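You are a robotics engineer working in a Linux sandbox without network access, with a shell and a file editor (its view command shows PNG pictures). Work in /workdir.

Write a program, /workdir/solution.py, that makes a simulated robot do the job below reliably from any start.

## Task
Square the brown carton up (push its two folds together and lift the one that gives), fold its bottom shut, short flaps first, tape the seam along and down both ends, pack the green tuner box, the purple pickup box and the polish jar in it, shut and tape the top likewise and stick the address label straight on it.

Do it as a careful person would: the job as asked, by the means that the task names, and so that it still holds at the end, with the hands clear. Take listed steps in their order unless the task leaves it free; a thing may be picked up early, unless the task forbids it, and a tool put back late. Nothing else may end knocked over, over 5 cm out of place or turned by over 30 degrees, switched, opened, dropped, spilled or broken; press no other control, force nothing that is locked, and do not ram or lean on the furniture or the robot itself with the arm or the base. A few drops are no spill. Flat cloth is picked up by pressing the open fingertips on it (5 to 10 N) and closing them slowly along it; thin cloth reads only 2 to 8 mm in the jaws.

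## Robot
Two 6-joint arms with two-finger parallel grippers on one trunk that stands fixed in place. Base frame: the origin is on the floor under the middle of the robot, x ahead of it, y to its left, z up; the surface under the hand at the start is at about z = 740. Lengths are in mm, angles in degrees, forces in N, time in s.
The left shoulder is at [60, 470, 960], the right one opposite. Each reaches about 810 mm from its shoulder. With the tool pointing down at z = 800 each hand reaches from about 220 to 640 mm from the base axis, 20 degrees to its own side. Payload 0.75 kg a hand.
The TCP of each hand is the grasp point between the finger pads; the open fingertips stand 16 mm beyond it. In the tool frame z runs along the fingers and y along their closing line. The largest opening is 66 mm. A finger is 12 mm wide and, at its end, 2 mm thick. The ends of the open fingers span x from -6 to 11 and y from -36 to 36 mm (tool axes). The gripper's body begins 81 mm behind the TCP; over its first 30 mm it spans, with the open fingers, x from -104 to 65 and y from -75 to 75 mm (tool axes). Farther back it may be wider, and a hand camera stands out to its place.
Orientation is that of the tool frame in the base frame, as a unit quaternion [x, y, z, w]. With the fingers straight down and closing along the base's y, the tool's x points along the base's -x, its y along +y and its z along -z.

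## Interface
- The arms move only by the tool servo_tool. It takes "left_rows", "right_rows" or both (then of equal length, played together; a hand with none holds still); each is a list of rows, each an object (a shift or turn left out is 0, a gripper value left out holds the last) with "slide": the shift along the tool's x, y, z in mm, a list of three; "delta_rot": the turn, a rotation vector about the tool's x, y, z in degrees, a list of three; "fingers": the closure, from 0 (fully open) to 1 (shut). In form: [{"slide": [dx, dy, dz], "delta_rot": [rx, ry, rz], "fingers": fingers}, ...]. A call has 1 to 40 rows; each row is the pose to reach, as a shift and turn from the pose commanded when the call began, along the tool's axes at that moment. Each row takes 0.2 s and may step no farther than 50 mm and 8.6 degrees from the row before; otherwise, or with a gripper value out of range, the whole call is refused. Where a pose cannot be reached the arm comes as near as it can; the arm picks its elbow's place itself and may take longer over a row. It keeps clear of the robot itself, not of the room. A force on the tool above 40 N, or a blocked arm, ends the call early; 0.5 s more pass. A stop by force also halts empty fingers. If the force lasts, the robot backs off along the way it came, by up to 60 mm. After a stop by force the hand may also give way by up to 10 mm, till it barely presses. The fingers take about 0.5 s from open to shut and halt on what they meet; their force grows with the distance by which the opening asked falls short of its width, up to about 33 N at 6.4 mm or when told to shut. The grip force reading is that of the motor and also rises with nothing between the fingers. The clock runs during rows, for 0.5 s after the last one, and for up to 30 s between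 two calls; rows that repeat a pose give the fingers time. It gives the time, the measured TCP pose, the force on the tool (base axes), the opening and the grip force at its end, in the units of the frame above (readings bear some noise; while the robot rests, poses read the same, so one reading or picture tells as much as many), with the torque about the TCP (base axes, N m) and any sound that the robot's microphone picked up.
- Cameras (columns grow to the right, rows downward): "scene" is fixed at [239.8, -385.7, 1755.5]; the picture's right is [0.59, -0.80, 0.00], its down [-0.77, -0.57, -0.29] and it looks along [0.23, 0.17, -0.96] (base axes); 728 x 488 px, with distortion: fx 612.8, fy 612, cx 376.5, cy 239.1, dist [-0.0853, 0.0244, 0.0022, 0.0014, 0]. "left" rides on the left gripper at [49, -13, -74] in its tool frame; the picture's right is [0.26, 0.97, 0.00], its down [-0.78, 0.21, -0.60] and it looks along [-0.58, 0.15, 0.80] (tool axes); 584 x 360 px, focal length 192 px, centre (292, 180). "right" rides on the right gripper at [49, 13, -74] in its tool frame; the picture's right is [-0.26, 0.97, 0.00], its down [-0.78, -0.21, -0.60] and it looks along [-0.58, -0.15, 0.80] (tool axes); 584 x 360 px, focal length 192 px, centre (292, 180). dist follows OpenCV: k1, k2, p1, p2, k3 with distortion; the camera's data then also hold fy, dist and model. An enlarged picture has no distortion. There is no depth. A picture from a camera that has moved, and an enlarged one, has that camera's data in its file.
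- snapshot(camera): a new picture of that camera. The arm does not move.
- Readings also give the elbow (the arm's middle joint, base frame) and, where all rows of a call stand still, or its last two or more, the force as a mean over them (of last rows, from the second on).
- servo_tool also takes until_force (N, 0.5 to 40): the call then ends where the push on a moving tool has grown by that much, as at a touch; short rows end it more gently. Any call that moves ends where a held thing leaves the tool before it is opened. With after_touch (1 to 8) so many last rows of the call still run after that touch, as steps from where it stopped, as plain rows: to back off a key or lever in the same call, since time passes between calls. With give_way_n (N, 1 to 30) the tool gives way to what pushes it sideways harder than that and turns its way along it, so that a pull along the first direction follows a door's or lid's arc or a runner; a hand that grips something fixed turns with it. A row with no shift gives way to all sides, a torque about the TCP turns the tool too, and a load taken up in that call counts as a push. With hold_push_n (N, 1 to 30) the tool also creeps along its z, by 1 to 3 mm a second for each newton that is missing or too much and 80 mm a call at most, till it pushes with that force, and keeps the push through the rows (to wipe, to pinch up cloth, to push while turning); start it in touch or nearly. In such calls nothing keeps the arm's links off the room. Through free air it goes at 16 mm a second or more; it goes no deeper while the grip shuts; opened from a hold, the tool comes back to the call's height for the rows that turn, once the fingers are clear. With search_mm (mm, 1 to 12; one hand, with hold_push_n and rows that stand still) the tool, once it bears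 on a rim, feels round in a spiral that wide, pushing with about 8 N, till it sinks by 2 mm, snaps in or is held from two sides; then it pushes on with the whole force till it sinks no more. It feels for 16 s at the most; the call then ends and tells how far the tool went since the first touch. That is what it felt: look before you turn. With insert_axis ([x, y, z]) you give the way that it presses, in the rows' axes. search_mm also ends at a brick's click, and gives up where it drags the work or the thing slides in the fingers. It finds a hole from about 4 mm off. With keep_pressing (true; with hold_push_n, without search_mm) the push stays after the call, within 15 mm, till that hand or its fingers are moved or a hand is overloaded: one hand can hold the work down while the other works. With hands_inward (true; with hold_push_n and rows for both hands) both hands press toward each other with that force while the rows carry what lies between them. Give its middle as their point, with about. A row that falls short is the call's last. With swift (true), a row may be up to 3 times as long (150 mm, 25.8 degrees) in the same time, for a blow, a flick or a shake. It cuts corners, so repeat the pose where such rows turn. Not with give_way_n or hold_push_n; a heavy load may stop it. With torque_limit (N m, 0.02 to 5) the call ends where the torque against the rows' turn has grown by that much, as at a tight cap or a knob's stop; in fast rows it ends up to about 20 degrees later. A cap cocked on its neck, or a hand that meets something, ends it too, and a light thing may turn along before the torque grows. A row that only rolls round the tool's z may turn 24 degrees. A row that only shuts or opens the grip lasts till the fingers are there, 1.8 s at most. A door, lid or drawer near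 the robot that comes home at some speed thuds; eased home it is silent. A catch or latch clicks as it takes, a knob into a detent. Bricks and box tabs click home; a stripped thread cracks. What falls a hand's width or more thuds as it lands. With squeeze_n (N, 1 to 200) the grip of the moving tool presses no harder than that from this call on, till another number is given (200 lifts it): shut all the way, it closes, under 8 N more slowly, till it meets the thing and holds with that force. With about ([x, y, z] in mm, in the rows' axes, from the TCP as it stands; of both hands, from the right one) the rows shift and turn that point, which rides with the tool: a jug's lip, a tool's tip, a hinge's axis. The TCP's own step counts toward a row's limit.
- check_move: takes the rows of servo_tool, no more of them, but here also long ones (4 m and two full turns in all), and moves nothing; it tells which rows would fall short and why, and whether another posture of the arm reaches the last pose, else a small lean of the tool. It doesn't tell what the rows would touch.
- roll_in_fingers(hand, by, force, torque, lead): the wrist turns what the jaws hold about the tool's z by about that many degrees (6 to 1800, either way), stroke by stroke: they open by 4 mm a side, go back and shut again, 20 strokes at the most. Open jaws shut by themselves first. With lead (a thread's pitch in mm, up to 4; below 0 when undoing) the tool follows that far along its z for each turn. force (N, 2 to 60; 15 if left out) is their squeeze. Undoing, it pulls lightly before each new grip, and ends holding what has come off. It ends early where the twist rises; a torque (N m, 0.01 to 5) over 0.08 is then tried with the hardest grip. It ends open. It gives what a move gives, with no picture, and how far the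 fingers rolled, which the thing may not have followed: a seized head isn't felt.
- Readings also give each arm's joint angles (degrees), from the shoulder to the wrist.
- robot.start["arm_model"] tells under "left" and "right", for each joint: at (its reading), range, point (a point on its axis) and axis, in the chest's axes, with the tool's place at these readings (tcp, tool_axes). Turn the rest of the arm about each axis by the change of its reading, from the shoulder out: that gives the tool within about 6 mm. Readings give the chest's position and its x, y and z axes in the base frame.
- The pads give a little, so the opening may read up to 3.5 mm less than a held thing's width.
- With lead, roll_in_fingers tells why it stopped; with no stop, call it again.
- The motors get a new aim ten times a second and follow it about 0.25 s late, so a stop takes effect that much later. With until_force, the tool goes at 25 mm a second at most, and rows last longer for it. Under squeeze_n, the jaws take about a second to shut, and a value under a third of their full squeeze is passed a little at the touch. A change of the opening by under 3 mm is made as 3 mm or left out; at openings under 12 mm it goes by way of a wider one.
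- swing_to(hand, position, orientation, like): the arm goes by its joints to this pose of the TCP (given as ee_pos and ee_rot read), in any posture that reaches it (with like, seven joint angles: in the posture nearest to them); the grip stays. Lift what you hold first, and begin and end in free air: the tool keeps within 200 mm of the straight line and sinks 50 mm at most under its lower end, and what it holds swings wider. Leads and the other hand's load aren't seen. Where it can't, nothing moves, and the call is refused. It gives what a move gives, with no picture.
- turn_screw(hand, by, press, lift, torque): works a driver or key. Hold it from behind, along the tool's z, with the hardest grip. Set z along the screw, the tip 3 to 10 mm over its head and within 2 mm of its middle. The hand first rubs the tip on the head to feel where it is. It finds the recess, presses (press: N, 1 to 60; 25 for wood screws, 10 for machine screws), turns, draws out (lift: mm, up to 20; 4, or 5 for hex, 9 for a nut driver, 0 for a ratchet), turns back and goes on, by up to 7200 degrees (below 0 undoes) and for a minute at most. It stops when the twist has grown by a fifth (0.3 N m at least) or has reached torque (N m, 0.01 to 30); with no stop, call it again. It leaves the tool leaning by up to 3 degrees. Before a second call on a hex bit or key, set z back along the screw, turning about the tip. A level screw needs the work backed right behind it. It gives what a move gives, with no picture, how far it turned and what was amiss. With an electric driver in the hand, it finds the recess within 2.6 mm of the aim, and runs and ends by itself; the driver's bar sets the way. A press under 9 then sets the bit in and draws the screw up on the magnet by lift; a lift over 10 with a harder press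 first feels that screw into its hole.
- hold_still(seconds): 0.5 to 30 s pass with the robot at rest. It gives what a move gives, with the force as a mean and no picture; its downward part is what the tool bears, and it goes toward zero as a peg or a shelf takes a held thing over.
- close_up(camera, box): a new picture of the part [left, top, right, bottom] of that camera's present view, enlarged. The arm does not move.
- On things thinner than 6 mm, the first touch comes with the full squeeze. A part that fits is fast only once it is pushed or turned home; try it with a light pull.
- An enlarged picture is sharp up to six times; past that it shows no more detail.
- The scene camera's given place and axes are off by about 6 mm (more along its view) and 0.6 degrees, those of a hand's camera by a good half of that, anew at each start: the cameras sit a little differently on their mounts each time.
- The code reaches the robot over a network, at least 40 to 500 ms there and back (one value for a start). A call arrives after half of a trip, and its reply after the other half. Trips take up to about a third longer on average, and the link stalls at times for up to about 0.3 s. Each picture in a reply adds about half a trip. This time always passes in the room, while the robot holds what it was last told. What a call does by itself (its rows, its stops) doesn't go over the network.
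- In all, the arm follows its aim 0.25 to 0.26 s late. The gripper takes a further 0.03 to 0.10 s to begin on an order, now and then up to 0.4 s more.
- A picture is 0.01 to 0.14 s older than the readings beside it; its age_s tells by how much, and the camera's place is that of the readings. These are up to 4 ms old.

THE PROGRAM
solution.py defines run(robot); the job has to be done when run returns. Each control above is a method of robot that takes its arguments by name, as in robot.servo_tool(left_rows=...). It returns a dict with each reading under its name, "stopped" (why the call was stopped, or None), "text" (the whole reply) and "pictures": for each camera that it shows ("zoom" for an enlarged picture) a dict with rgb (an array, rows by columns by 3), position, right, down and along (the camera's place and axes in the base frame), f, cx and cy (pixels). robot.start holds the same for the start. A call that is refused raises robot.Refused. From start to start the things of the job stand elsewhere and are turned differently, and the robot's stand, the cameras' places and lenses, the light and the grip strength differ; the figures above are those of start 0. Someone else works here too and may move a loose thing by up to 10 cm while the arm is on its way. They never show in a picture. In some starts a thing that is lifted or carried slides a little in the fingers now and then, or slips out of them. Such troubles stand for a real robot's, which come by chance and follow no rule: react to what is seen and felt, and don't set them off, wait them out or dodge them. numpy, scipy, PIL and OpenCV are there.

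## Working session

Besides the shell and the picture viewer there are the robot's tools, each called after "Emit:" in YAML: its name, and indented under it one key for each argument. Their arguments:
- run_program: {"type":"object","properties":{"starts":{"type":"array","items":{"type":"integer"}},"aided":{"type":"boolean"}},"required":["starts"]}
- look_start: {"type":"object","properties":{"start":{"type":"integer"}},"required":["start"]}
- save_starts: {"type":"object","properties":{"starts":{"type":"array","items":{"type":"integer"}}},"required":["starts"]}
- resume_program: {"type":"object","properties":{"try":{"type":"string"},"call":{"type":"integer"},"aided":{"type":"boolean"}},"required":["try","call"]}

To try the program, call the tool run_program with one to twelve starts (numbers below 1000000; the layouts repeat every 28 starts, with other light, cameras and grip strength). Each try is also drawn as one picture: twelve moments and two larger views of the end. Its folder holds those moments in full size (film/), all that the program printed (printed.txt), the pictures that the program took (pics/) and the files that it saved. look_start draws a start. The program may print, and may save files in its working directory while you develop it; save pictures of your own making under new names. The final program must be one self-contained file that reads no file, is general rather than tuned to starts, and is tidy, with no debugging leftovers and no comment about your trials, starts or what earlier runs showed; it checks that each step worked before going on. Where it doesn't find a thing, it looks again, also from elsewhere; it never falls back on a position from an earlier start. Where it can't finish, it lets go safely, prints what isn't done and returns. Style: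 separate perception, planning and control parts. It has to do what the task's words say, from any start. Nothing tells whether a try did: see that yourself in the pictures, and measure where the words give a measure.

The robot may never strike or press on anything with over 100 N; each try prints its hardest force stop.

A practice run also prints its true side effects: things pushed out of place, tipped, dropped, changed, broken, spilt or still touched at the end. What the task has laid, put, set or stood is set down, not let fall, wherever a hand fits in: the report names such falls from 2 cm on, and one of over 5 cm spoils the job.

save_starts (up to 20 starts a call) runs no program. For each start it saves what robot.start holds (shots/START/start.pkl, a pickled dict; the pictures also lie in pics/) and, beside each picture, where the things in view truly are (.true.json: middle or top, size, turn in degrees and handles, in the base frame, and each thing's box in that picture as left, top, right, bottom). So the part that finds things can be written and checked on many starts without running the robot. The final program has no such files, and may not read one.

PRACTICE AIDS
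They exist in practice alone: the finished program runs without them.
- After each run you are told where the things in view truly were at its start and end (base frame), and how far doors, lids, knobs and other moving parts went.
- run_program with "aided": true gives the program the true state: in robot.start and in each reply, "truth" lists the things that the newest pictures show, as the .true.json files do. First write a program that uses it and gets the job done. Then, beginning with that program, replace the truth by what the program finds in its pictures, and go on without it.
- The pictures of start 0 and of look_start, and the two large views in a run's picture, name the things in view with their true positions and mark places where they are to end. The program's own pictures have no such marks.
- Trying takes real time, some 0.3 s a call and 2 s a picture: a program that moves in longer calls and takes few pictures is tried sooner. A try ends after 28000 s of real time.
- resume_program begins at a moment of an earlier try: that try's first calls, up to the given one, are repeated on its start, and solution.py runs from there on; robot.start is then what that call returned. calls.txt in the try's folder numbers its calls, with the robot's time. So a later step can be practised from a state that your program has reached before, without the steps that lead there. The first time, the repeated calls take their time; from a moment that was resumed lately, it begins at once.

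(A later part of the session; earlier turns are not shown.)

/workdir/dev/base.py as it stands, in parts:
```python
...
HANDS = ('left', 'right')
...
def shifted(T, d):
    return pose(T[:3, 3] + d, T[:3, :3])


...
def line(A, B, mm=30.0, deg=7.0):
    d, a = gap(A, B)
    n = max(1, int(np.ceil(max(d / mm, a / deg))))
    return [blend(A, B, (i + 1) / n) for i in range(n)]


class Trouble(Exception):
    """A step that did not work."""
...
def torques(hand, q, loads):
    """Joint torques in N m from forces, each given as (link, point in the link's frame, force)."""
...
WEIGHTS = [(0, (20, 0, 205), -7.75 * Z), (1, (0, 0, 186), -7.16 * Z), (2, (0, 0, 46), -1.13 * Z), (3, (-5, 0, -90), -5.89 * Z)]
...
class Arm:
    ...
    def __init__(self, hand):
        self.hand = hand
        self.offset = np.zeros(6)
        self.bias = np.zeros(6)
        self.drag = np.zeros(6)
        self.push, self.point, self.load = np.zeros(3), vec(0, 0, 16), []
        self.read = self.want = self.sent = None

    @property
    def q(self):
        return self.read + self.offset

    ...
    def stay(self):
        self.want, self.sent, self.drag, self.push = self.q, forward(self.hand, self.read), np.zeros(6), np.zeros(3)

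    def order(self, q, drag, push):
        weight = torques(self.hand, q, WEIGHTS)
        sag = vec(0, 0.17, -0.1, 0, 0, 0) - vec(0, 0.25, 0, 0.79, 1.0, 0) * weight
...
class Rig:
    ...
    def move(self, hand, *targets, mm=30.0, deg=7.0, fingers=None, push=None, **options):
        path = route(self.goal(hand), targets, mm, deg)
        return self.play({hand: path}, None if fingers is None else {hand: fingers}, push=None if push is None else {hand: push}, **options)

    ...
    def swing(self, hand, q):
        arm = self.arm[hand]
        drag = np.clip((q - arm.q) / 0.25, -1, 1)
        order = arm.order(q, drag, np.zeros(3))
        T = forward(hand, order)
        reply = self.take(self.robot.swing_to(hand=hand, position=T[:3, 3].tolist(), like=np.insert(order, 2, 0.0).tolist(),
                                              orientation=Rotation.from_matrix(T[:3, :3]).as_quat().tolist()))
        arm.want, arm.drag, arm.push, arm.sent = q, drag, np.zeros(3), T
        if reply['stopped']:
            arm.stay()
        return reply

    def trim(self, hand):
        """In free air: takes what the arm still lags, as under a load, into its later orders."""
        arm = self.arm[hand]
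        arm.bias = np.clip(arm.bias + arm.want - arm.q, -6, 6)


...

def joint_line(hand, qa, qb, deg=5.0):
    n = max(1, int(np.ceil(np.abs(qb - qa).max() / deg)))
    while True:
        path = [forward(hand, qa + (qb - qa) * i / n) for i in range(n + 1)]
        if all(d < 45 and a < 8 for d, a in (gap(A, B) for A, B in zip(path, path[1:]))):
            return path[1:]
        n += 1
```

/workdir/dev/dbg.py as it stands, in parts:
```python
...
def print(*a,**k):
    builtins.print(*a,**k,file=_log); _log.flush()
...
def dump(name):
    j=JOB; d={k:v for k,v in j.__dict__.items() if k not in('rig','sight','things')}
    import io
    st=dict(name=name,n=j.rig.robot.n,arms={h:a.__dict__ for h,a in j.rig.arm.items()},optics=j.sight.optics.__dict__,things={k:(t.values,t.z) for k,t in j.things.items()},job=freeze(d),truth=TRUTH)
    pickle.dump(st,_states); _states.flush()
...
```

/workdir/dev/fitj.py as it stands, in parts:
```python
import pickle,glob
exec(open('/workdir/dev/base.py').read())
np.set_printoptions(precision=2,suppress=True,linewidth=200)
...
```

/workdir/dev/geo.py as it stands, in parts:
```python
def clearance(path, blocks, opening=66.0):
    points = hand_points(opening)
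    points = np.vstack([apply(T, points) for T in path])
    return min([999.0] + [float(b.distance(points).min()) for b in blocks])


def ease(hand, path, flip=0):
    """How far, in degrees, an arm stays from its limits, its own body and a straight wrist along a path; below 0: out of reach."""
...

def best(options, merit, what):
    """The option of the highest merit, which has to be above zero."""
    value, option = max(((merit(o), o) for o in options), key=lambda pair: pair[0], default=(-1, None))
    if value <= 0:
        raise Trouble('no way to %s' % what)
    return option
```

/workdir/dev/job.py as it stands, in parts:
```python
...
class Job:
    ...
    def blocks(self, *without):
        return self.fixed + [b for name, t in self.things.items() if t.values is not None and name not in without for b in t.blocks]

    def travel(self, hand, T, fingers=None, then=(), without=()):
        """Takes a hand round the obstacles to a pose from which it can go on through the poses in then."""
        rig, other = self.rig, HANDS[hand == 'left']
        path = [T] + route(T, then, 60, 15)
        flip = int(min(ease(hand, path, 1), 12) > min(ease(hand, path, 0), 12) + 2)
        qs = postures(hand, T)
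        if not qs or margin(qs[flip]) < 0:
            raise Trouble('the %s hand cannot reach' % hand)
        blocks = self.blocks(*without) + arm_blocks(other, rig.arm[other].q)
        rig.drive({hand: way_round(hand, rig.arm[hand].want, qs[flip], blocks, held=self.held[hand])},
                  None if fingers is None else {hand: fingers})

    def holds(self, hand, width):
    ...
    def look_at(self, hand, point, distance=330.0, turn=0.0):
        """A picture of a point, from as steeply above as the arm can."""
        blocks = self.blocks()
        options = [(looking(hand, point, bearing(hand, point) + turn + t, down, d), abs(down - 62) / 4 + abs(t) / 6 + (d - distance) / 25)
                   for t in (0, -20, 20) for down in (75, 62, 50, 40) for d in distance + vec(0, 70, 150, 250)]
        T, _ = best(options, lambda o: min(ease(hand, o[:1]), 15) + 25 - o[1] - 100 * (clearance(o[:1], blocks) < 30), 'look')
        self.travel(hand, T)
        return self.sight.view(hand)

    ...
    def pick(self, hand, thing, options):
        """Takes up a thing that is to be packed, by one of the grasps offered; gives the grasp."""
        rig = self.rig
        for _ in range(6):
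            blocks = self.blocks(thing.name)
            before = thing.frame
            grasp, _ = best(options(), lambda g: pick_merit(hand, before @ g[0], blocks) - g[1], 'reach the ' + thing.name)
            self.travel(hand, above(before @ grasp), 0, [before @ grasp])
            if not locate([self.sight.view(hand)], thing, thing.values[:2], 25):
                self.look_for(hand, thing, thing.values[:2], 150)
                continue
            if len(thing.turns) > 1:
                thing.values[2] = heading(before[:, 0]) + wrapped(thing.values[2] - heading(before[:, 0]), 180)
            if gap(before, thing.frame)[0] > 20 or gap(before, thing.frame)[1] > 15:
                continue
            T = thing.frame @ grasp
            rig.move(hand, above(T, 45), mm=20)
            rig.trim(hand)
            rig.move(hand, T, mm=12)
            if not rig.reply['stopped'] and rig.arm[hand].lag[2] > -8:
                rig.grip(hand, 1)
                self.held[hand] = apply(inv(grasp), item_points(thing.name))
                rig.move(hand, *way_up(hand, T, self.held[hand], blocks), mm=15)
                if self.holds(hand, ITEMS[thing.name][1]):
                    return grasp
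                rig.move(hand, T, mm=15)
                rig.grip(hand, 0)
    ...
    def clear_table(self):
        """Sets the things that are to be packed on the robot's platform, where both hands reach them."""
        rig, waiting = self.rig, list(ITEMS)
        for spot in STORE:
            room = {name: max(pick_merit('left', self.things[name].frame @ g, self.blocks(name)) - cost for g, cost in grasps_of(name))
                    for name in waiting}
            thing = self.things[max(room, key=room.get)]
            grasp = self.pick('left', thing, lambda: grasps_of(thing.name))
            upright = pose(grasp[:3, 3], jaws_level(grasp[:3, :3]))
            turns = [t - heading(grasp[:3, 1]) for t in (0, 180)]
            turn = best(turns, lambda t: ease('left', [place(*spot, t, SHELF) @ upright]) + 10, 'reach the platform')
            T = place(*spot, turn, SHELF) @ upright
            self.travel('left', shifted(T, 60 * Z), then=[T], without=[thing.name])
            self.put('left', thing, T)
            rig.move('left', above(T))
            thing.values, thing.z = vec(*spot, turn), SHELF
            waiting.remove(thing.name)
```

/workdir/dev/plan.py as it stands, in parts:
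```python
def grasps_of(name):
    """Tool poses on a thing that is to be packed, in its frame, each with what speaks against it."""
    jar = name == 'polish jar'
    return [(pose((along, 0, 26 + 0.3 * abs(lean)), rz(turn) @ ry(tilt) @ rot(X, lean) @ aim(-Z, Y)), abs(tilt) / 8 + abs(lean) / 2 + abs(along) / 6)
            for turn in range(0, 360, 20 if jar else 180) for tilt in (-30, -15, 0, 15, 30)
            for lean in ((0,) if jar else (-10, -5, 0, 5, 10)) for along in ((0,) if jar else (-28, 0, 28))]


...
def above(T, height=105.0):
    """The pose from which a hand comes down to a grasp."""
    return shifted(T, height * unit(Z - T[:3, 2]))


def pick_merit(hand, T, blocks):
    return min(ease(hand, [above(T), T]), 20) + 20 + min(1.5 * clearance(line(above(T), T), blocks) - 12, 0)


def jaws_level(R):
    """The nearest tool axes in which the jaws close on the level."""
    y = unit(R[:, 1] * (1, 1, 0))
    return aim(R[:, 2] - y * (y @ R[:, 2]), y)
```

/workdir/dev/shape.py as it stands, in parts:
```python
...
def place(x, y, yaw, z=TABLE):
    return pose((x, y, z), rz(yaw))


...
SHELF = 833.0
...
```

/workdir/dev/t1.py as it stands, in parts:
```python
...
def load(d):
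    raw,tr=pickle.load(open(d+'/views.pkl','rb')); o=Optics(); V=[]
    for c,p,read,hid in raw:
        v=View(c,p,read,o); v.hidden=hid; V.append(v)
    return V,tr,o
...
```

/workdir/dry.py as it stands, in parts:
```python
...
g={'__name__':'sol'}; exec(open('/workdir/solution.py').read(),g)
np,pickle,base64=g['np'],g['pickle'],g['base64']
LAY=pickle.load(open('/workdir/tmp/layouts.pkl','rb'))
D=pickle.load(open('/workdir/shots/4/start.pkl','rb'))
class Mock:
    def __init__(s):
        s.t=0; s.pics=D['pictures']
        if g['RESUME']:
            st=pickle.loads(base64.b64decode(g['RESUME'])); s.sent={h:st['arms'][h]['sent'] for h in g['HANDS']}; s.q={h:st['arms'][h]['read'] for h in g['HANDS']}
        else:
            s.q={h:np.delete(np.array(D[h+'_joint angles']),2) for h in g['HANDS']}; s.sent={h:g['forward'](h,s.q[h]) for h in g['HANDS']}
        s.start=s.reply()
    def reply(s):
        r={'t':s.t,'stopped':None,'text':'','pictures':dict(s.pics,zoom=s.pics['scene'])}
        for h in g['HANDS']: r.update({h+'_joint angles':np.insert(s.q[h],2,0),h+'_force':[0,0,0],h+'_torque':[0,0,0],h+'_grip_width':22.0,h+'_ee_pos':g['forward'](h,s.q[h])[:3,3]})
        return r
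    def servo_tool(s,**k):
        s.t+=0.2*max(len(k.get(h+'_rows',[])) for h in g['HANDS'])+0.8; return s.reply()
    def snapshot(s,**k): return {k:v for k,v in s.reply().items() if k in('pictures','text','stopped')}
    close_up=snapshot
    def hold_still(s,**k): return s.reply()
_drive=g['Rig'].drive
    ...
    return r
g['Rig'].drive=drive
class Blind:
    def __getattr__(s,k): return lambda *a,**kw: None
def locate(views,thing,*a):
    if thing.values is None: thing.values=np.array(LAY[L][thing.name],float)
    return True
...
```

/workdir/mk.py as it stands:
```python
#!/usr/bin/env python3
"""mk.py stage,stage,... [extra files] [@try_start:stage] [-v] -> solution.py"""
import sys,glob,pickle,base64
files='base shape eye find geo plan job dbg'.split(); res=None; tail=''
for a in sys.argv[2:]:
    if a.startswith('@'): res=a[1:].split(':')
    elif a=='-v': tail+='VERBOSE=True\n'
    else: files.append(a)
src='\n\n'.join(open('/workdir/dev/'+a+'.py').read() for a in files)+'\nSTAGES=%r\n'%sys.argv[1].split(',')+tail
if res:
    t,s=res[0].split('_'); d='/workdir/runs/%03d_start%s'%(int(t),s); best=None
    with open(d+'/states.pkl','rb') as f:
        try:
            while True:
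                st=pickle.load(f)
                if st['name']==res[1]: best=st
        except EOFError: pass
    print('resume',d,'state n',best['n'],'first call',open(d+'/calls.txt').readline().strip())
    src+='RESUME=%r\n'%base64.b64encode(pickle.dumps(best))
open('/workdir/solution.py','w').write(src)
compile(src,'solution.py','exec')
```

Emit:
run_program:
  starts: [110,122]
  aided: true

```text
start 110: the program ran to its end; ended at 150 s after 62 calls; force stops 0; side effects: pc pickup is still touched; pc tuners is still touched; pc polish is still touched; picture: runs/052_start110/film.png
truly, at the start (base frame, mm): brown carton middle [505.0, -252.0, 742.0], turned -103.0 degrees; green tuner box middle [521.0, -6.0, 757.0], turned -76.0 degrees; brown carton inside top [461.0, -242.0, 828.0], turned -103.0 degrees; purple pickup box middle [413.0, 15.0, 759.0], turned -91.0 degrees; polish jar middle [426.0, 179.0, 761.0], turned -40.0 degrees; address label middle [577.0, 8.0, 815.0], turned -87.0 degrees; brown carton front bottom flap middle [413.0, -231.0, 742.0], turned to 0.0 degrees (shut 90.0, open 0.0); brown carton left bottom flap middle [425.0, -197.0, 749.0], turned to 0.0 degrees (shut 90.0, open 0.0); brown carton left wall middle [513.0, -218.0, 749.0], turned to 2.0 degrees (shut 90.0, open 0.0); brown carton back bottom flap middle [375.0, -396.0, 752.0], turned to 0.0 degrees (shut 90.0, open 0.0); brown carton back wall middle [466.0, -417.0, 752.0], turned to 178.0 degrees (shut 90.0, open 0.0); brown carton right bottom flap middle [371.0, -431.0, 745.0], turned to -0.0 degrees (shut 90.0, open 0.0); brown carton left top flap middle [600.0, -238.0, 749.0], turned to 0.0 degrees (shut 90.0, open 0.0); brown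 carton front top flap middle [596.0, -273.0, 742.0], turned to 0.0 degrees (shut 90.0, open 0.0); brown carton back top flap middle [558.0, -439.0, 752.0], turned to 0.0 degrees (shut 90.0, open 0.0); label feeder middle [637.0, 11.0, 777.0], turned -87.0 degrees
truly, at the end (base frame, mm): brown carton middle [505.0, -252.0, 742.0], turned -103.0 degrees; green tuner box middle [88.0, 0.0, 850.0], turned -93.0 degrees; brown carton inside top [461.0, -242.0, 828.0], turned -103.0 degrees; purple pickup box middle [-1.0, -1.0, 852.0], turned 91.0 degrees; polish jar middle [-96.0, -5.0, 854.0], turned -130.0 degrees; address label middle [577.0, 8.0, 815.0], turned -87.0 degrees; brown carton right bottom flap middle [371.0, -431.0, 745.0], turned to -0.0 degrees (shut 90.0, open 0.0); brown carton back bottom flap middle [375.0, -396.0, 752.0], turned to 0.0 degrees (shut 90.0, open 0.0); brown carton back wall middle [466.0, -417.0, 752.0], turned to 178.0 degrees (shut 90.0, open 0.0); red tape gun middle [489.0, -666.0, 769.0], turned 3.0 degrees
truly, parts that move: brown carton front bottom flap turns from 90 (shut) to 0 (open) degrees: 0 at the start, 0 to 0 on the way, 0 at the end; brown carton left bottom flap turns from 90 (shut) to 0 (open) degrees: 0 at the start, 0 to 0 on the way, 0 at the end; brown carton left wall turns from 90 (shut) to 0 (open) degrees: 2 at the start, 2 to 2 on the way, 2 at the end; brown carton back bottom flap turns from 90 (shut) to 0 (open) degrees: 0 at the start, 0 to 0 on the way, 0 at the end; brown carton back wall turns from 90 (shut) to 0 (open) degrees: 178 at the start, 178 to 178 on the way, 178 at the end; brown carton right bottom flap turns from 90 (shut) to 0 (open) degrees: -0 at the start, -0 to -0 on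 the way, -0 at the end; brown carton left top flap turns from 90 (shut) to 0 (open) degrees: 0 at the start, 0 to 0 on the way, 0 at the end; brown carton front top flap turns from 90 (shut) to 0 (open) degrees: 0 at the start, 0 to 0 on the way, 0 at the end

start 122: the program ran to its end; ended at 162 s after 62 calls; force stops 0; side effects: pc pickup is still touched; pc tuners is still touched; pc polish is still touched; picture: runs/052_start122/film.png
truly, at the start (base frame, mm): brown carton middle [427.0, -159.0, 742.0], turned -72.0 degrees; green tuner box middle [531.0, 81.0, 757.0], turned -4.0 degrees; brown carton inside top [385.0, -173.0, 828.0], turned -72.0 degrees; purple pickup box middle [401.0, 140.0, 759.0], turned 166.0 degrees; polish jar middle [440.0, 247.0, 761.0], turned 124.0 degrees; address label middle [507.0, 205.0, 815.0], turned -96.0 degrees; label feeder middle [567.0, 199.0, 777.0], turned -96.0 degrees; brown carton left bottom flap middle [331.0, -154.0, 749.0], turned to 0.0 degrees (shut 90.0, open 0.0); brown carton front bottom flap middle [338.0, -189.0, 742.0], turned to 0.0 degrees (shut 90.0, open 0.0); brown carton left wall middle [416.0, -126.0, 749.0], turned to 2.0 degrees (shut 90.0, open 0.0); brown carton left top flap middle [502.0, -98.0, 749.0], turned to 0.0 degrees (shut 90.0, open 0.0); brown carton front top flap middle [517.0, -130.0, 742.0], turned to 0.0 degrees (shut 90.0, open 0.0); brown carton back bottom flap middle [392.0, -350.0, 752.0], turned to 0.0 degrees (shut 90.0, open 0.0); brown carton back wall middle [481.0, -320.0, 752.0], turned to 178.0 degrees (shut 90.0, open 0.0); brown carton right bottom flap middle [407.0, -382.0, 745.0], turned to -0.0 degrees (shut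 90.0, open 0.0); brown carton right wall middle [492.0, -354.0, 745.0], turned to 2.0 degrees (shut 90.0, open 0.0)
truly, at the end (base frame, mm): brown carton middle [427.0, -159.0, 742.0], turned -72.0 degrees; green tuner box middle [91.0, -3.0, 850.0], turned 90.0 degrees; brown carton inside top [385.0, -173.0, 828.0], turned -72.0 degrees; purple pickup box middle [-92.0, -4.0, 852.0], turned -90.0 degrees; polish jar middle [2.0, 2.0, 854.0], turned 30.0 degrees; address label middle [506.0, 209.0, 815.0], turned -98.0 degrees; brown carton left bottom flap middle [331.0, -154.0, 749.0], turned to 0.0 degrees (shut 90.0, open 0.0); brown carton front bottom flap middle [338.0, -189.0, 742.0], turned to 0.0 degrees (shut 90.0, open 0.0); brown carton left wall middle [416.0, -126.0, 749.0], turned to 2.0 degrees (shut 90.0, open 0.0); brown carton right bottom flap middle [407.0, -382.0, 745.0], turned to -0.0 degrees (shut 90.0, open 0.0); brown carton back bottom flap middle [392.0, -350.0, 752.0], turned to 0.0 degrees (shut 90.0, open 0.0); brown carton left top flap middle [502.0, -98.0, 749.0], turned to 0.0 degrees (shut 90.0, open 0.0); red tape gun middle [539.0, -504.0, 769.0], turned -6.0 degrees
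truly, parts that move: brown carton left bottom flap turns from 90 (shut) to 0 (open) degrees: 0 at the start, 0 to 0 on the way, 0 at the end; brown carton front bottom flap turns from 90 (shut) to 0 (open) degrees: 0 at the start, 0 to 0 on the way, 0 at the end; brown carton left wall turns from 90 (shut) to 0 (open) degrees: 2 at the start, 2 to 2 on the way, 2 at the end; brown carton left top flap turns from 90 (shut) to 0 (open) degrees: 0 at the start, 0 to 0 on the way, 0 at the end; brown carton front top flap turns from 90 (shut) to 0 (open) degrees: 0 at the start, 0 to 0 on the way, 0 at the end; brown carton back bottom flap turns from 90 (shut) to 0 (open) degrees: 0 at the start, 0 to 0 on the way, 0 at the end; brown carton back wall turns from 90 (shut) to 0 (open) degrees: 178 at the start, 178 to 178 on the way, 178 at the end; brown carton right bottom flap turns from 90 (shut) to 0 (open) degrees: -0 at the start, -0 to -0 on the way, -0 at the end
FAILED clear_table Trouble('the left hand cannot reach')
```

```bash
cd /workdir; cat > dev/t6.py <<'E'
import sys,pickle,glob
for f in 'base shape'.split(): exec(open('/workdir/dev/%s.py'%f).read())
np.set_printoptions(precision=2,suppress=True,linewidth=200)
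def loadall(f):
    o=[]
    with open(f,'rb') as h:
        try:
            while True: o.append(pickle.load(h))
        except EOFError: return o
for d in sorted(glob.glob('/workdir/runs/%s_*'%sys.argv[1])):
    M=loadall(d+'/moves.pkl')
    for h in HANDS:
        m=[x for x in M if x['h']==h and not x['push'].any() and (x['w']>60 or x['w']<3)]
        W=np.array([torques(h,x['want'],WEIGHTS) for x in m]); E=np.array([x['cmd']-x['read'] for x in m]); D=np.array([x['drag'] for x in m]); R=np.array([x['want']-x['q'] for x in m])
        print(d[-12:],h,len(m),'rms now',np.sqrt((R**2).mean(0)))
        for j in range(6):
            A=np.c_[np.ones(len(m)),W[:,j],D[:,j]]; c=np.linalg.solve(A.T@A+np.diag([.01,.01,.01]),A.T@E[:,j]); print('    q%d'%(j+1),c,'res %.2f'%(E[:,j]-A@c).std(),end='')
        print()
        if h=='left' and len(sys.argv)>2:
            for x,e,w,r in zip(m,E,W,R): print(x['n'],x['want'].round(),'w',w[1:3],'drag',x['drag'][1:3],'step',x['step'][1:3],'cmd-read',e[1:3],'lag',r[1:3])
E
python3 dev/t6.py 052 | cut -c1-330; python3 dev/t6.py 052 v | sed -n 3,24p; tail -5 runs/052_start122/log.txt | cut -c1-200
```

```text
052_start110 left 21 rms now [0.26 1.11 0.44 0.55 0.42 0.39]
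    q1 [ 0.05  0.   -0.04] res 0.20    q2 [ 1.2  -0.22  1.27] res 0.29    q3 [ 0.06 -0.11  0.51] res 0.36    q4 [0.29 2.75 0.39] res 0.81    q5 [ 0.19 -0.49  0.3 ] res 0.36    q6 [ 0.   -0.67  0.14] res 0.61
052_start110 right 6 rms now [0.67 0.51 0.25 0.77 0.4  0.59]
    q1 [ 0.25  0.   -0.02] res 0.58    q2 [ 0.05 -0.03  0.7 ] res 0.09    q3 [-1.78  0.47  0.51] res 0.17    q4 [-0.05  1.89  0.51] res 0.33    q5 [-0.28  1.01  0.04] res 0.20    q6 [0.21 1.41 0.13] res 0.53
052_start122 left 20 rms now [0.23 0.88 0.41 0.59 0.35 0.35]
    q1 [-0.13  0.    0.06] res 0.17    q2 [ 1.33 -0.27  1.12] res 0.27    q3 [ 0.11 -0.07  0.42] res 0.34    q4 [ 0.29 -0.91 -0.11] res 0.56    q5 [ 0.03 -0.22  0.32] res 0.24    q6 [-0.13 -0.76  0.11] res 0.33
052_start122 right 6 rms now [0.84 0.53 0.29 0.94 0.48 0.79]
    q1 [0.5  0.   0.29] res 0.70    q2 [-0.01 -0.03  0.67] res 0.24    q3 [ 0.05 -0.12  0.43] res 0.11    q4 [-0.4   1.77  0.53] res 0.47    q5 [-0.24  1.22  0.21] res 0.30    q6 [0.41 1.65 0.08] res 0.63
1 [44. -9. 91. -4. 83. 14.] w [3.67 3.62] drag [-1.  1.] step [-2.71  2.75] cmd-read [-0.57 -0.06] lag [ 1.   -0.36]
6 [ 46.   8.  69.  16.  74. -29.] w [5.48 3.7 ] drag [ 1. -1.] step [ 1.89 -2.43] cmd-read [ 1.34 -1.54] lag [ 1.6  -1.04]
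10 [67.  1. 97. -6. 42. 67.] w [4.99 3.85] drag [-1.  1.] step [-0.36  1.57] cmd-read [-1.07  0.26] lag [ 0.92 -0.04]
14 [  29.   25.   58.   37.   78. -110.] w [6.98 3.61] drag [ 1. -1.] step [ 0.76 -1.26] cmd-read [ 1.01 -1.11] lag [ 1.53 -0.61]
19 [ 50.  -5. 117.  43.  23. 154.] w [4.21 3.7 ] drag [-1.  1.] step [-0.64  1.27] cmd-read [-0.72  0.12] lag [ 1.02 -0.18]
23 [ 55.   9.  77.   7.  65. 112.] w [5.69 3.75] drag [ 1. -1.] step [ 1.29 -3.6 ] cmd-read [ 1.09 -0.77] lag [ 1.38 -0.27]
29 [38. 28. 87. -0. 65. 42.] w [6.78 3.14] drag [1. 1.] step [1.35 0.69] cmd-read [1.13 0.1 ] lag [ 1.62 -0.2 ]
31 [39. 34. 90.  0. 57. 39.] w [6.97 2.89] drag [1. 1.] step [1.55 0.53] cmd-read [0.88 0.2 ] lag [ 1.4 -0.1]
32 [39. 39. 91. -0. 51. 39.] w [7.13 2.68] drag [1. 1.] step [1.34 0.08] cmd-read [0.72 0.22] lag [-0.13  0.02]
38 [108.  34.  79.   0.  67.  18.] w [7.32 3.19] drag [1. 1.] step [0. 0.] cmd-read [ 0.34 -0.08] lag [-0.19  0.37]
39 [108.  29.  67.   0.  84.  18.] w [7.13 3.45] drag [-1. -1.] step [-0.84 -3.76] cmd-read [-1.87 -1.4 ] lag [ 0.8 -0.9]
40 [ 48.  40.  68.  11.  62. 133.] w [7.9  3.39] drag [1.   0.73] step [0.5  0.02] cmd-read [0.99 0.08] lag [ 1.68 -0.11]
42 [ 48.  46.  68.  12.  56. 131.] w [8.15 3.25] drag [1.   0.43] step [ 1.68 -0.14] cmd-read [ 0.74 -0.06] lag [ 1.48 -0.14]
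43 [ 49.  51.  67.  13.  51. 130.] w [8.32 3.14] drag [ 1. -1.] step [ 1.39 -0.4 ] cmd-read [ 1.07 -0.5 ] lag [0.36 0.13]
49 [97. 41. 68.  2. 86.  6.] w [7.68 3.1 ] drag [1. 1.] step [0. 0.] cmd-read [0.33 0.27] lag [ 0.22 -0.25]
50 [ 96.  40.  49.   2. 106.   7.] w [7.81 3.29] drag [ 1. -1.] step [ 0.73 -6.38] cmd-read [ 0.64 -0.64] lag [ 1.32 -0.14]
51 [ 42.  38.  75.  12.  37. -38.] w [7.94 3.54] drag [-1.  1.] step [-0.09  1.3 ] cmd-read [-2.32  1.11] lag [0.61 0.81]
53 [ 42.  47.  71.  13.  32. -38.] w [8.37 3.42] drag [ 1. -1.] step [ 2.24 -1.29] cmd-read [ 0.89 -0.78] lag [ 1.67 -0.28]
54 [ 43.  54.  66.  13.  30. -39.] w [8.66 3.36] drag [ 1. -1.] step [ 1.81 -1.33] cmd-read [ 0.7  -0.12] lag [-0.14  0.66]
60 [ 85.  13. 121.  10.  16. -14.] w [5.14 2.87] drag [1. 1.] step [0. 0.] cmd-read [0.7  0.12] lag [0.6  0.18]
61 [ 84.  -3. 119.   5.  34. -10.] w [4.16 3.49] drag [-1. -1.] step [-3.56 -1.31] cmd-read [-1.09 -0.42] lag [0.63 0.08]
052_start110 right 6 rms now [0.67 0.51 0.25 0.77 0.4  0.59]
     ~ survey done #28 t=73 cpu 2: C 427,-159,742 y-72.0 t0; wall 2
unreachable left None
FAILED clear_table #61 Trouble('the left hand cannot reach') play:263 < move:304 < clear_table:1100 < run:1185
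     ~ end C 427,-159,742 y-72.0 t0; wall 2
[end] #62 t=161 | L 89,7,846 lag 1,1,-2 F -1,2,4 w 66 | R 304,-560,1101 lag 0,2,1 F 0,0,0 w 66
```

```bash
cd /workdir; python3 - <<'E'
s=open('dev/base.py').read()
s=s.replace("""        self.read = self.want = self.sent = None
""","""        self.read = self.want = self.sent = None
        self.in_step = False
""")
s=s.replace("""np.zeros(6), np.zeros(3)

    def order""","""np.zeros(6), np.zeros(3)
        self.in_step = False

    def order""")
s=s.replace("""        drag = np.clip((q - arm.q) / 0.25, -1, 1)
        order = arm.order(q, drag, np.zeros(3))
""","""        drag = np.clip((q - arm.q) / 0.25, -1, 1)
        order = arm.order(q, drag, np.zeros(3))
""")
s=s.replace("""        arm.want, arm.drag, arm.push, arm.sent = q, drag, np.zeros(3), T
""","""        arm.want, arm.drag, arm.push, arm.sent, arm.in_step = q, drag, np.zeros(3), T, True
""")
s=s[:s.index("def joint_line")].rstrip()+'\n'
open('dev/base.py','w').write(s)
s=open('dev/geo.py').read()
s=s[:s.index("def best(")]+'''def shortfall(value, enough, least):
    """0 where a margin is enough, 1 where it is the least that will do, and steeply more below that."""
    return (max(enough - value, 0) / (enough - least)) ** 2


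def strain(hand, path):
    return shortfall(ease(hand, path), 20, 3)


def best(options, cost, what, limit=4.0):
    """The option of the least cost, which has to be under the limit."""
    value, option = min(((cost(o), o) for o in options), key=lambda pair: pair[0], default=(np.inf, None))
    if value > limit:
        raise Trouble('no way to %s' % what)
    return option
'''
open('dev/geo.py','w').write(s)
s=open('dev/plan.py').read()
s=s.replace("abs(tilt) / 8 + abs(lean) / 2 + abs(along) / 6)","abs(tilt) / 200 + abs(lean) / 40 + abs(along) / 150)")
a=s.index("def pick_merit"); b=s.index("def jaws_level")
s=s[:a]+'''def pick_cost(hand, T, blocks):
    return strain(hand, [above(T), T]) + shortfall(clearance(line(above(T), T), blocks), 14, 3)


'''+s[b:]
open('dev/plan.py','w').write(s)
s=open('dev/job.py').read()
s=s.replace("""                  None if fingers is None else {hand: fingers})
""","""                  None if fingers is None else {hand: fingers}, push={hand: np.zeros(3)})
        if not rig.arm[hand].in_step and not rig.reply['stopped']:
            rig.swing(hand, qs[flip])
""")
s=s.replace("abs(down - 62) / 4 + abs(t) / 6 + (d - distance) / 25)","abs(down - 62) / 60 + abs(t) / 90 + (d - distance) / 400)")
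s=s.replace("lambda o: min(ease(hand, o[:1]), 15) + 25 - o[1] - 100 * (clearance(o[:1], blocks) < 30), 'look')","lambda o: o[1] + strain(hand, o[:1]) + shortfall(clearance(o[:1], blocks), 40, 30), 'look')")
s=s.replace("pick_merit(hand, before @ g[0], blocks) - g[1]","pick_cost(hand, before @ g[0], blocks) + g[1]")
s=s.replace("max(pick_merit('left', self.things[name].frame @ g, self.blocks(name)) - cost","min(pick_cost('left', self.things[name].frame @ g, self.blocks(name)) + cost").replace("max(room, key=room.get)","min(room, key=room.get)")
s=s.replace("lambda t: ease('left', [place(*spot, t, SHELF) @ upright]) + 10","lambda t: strain('left', [shifted(place(*spot, t, SHELF) @ upright, z * Z) for z in (60, 0)])")
s=s.replace("rig.move('left', above(T))\n            thing","rig.move('left', shifted(T, 60 * Z))\n            thing")
s=s.replace("            rig.trim(hand)\n            rig.move(hand, T, mm=12)","            rig.move(hand, T, mm=12)")
open('dev/job.py','w').write(s)
s=open('dry.py').read()
s=s.replace("    close_up=snapshot","    close_up=snapshot\n    def swing_to(s,**k): return s.reply()")
s=s.replace("g['Rig'].drive=drive","g['Rig'].drive=drive\n_swing=g['Rig'].swing\ndef swing(self,h,q):\n    self.robot._r.q[h]=q-self.arm[h].offset; r=_swing(self,h,q); self.arm[h].read=q-self.arm[h].offset; return r\ng['Rig'].swing=swing")
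open('dry.py','w').write(s)
import pickle
L=pickle.load(open('tmp/layouts.pkl','rb')); L[10]['label feeder']=(567,199,-6); L[10]['tape gun']=(575,-500,-6); pickle.dump(L,open('tmp/layouts.pkl','wb'))
E
./mk.py survey,clear_table; ./dry.py all | grep -v 'dry ok' | cut -c1-200
```

```text
(no output)
```

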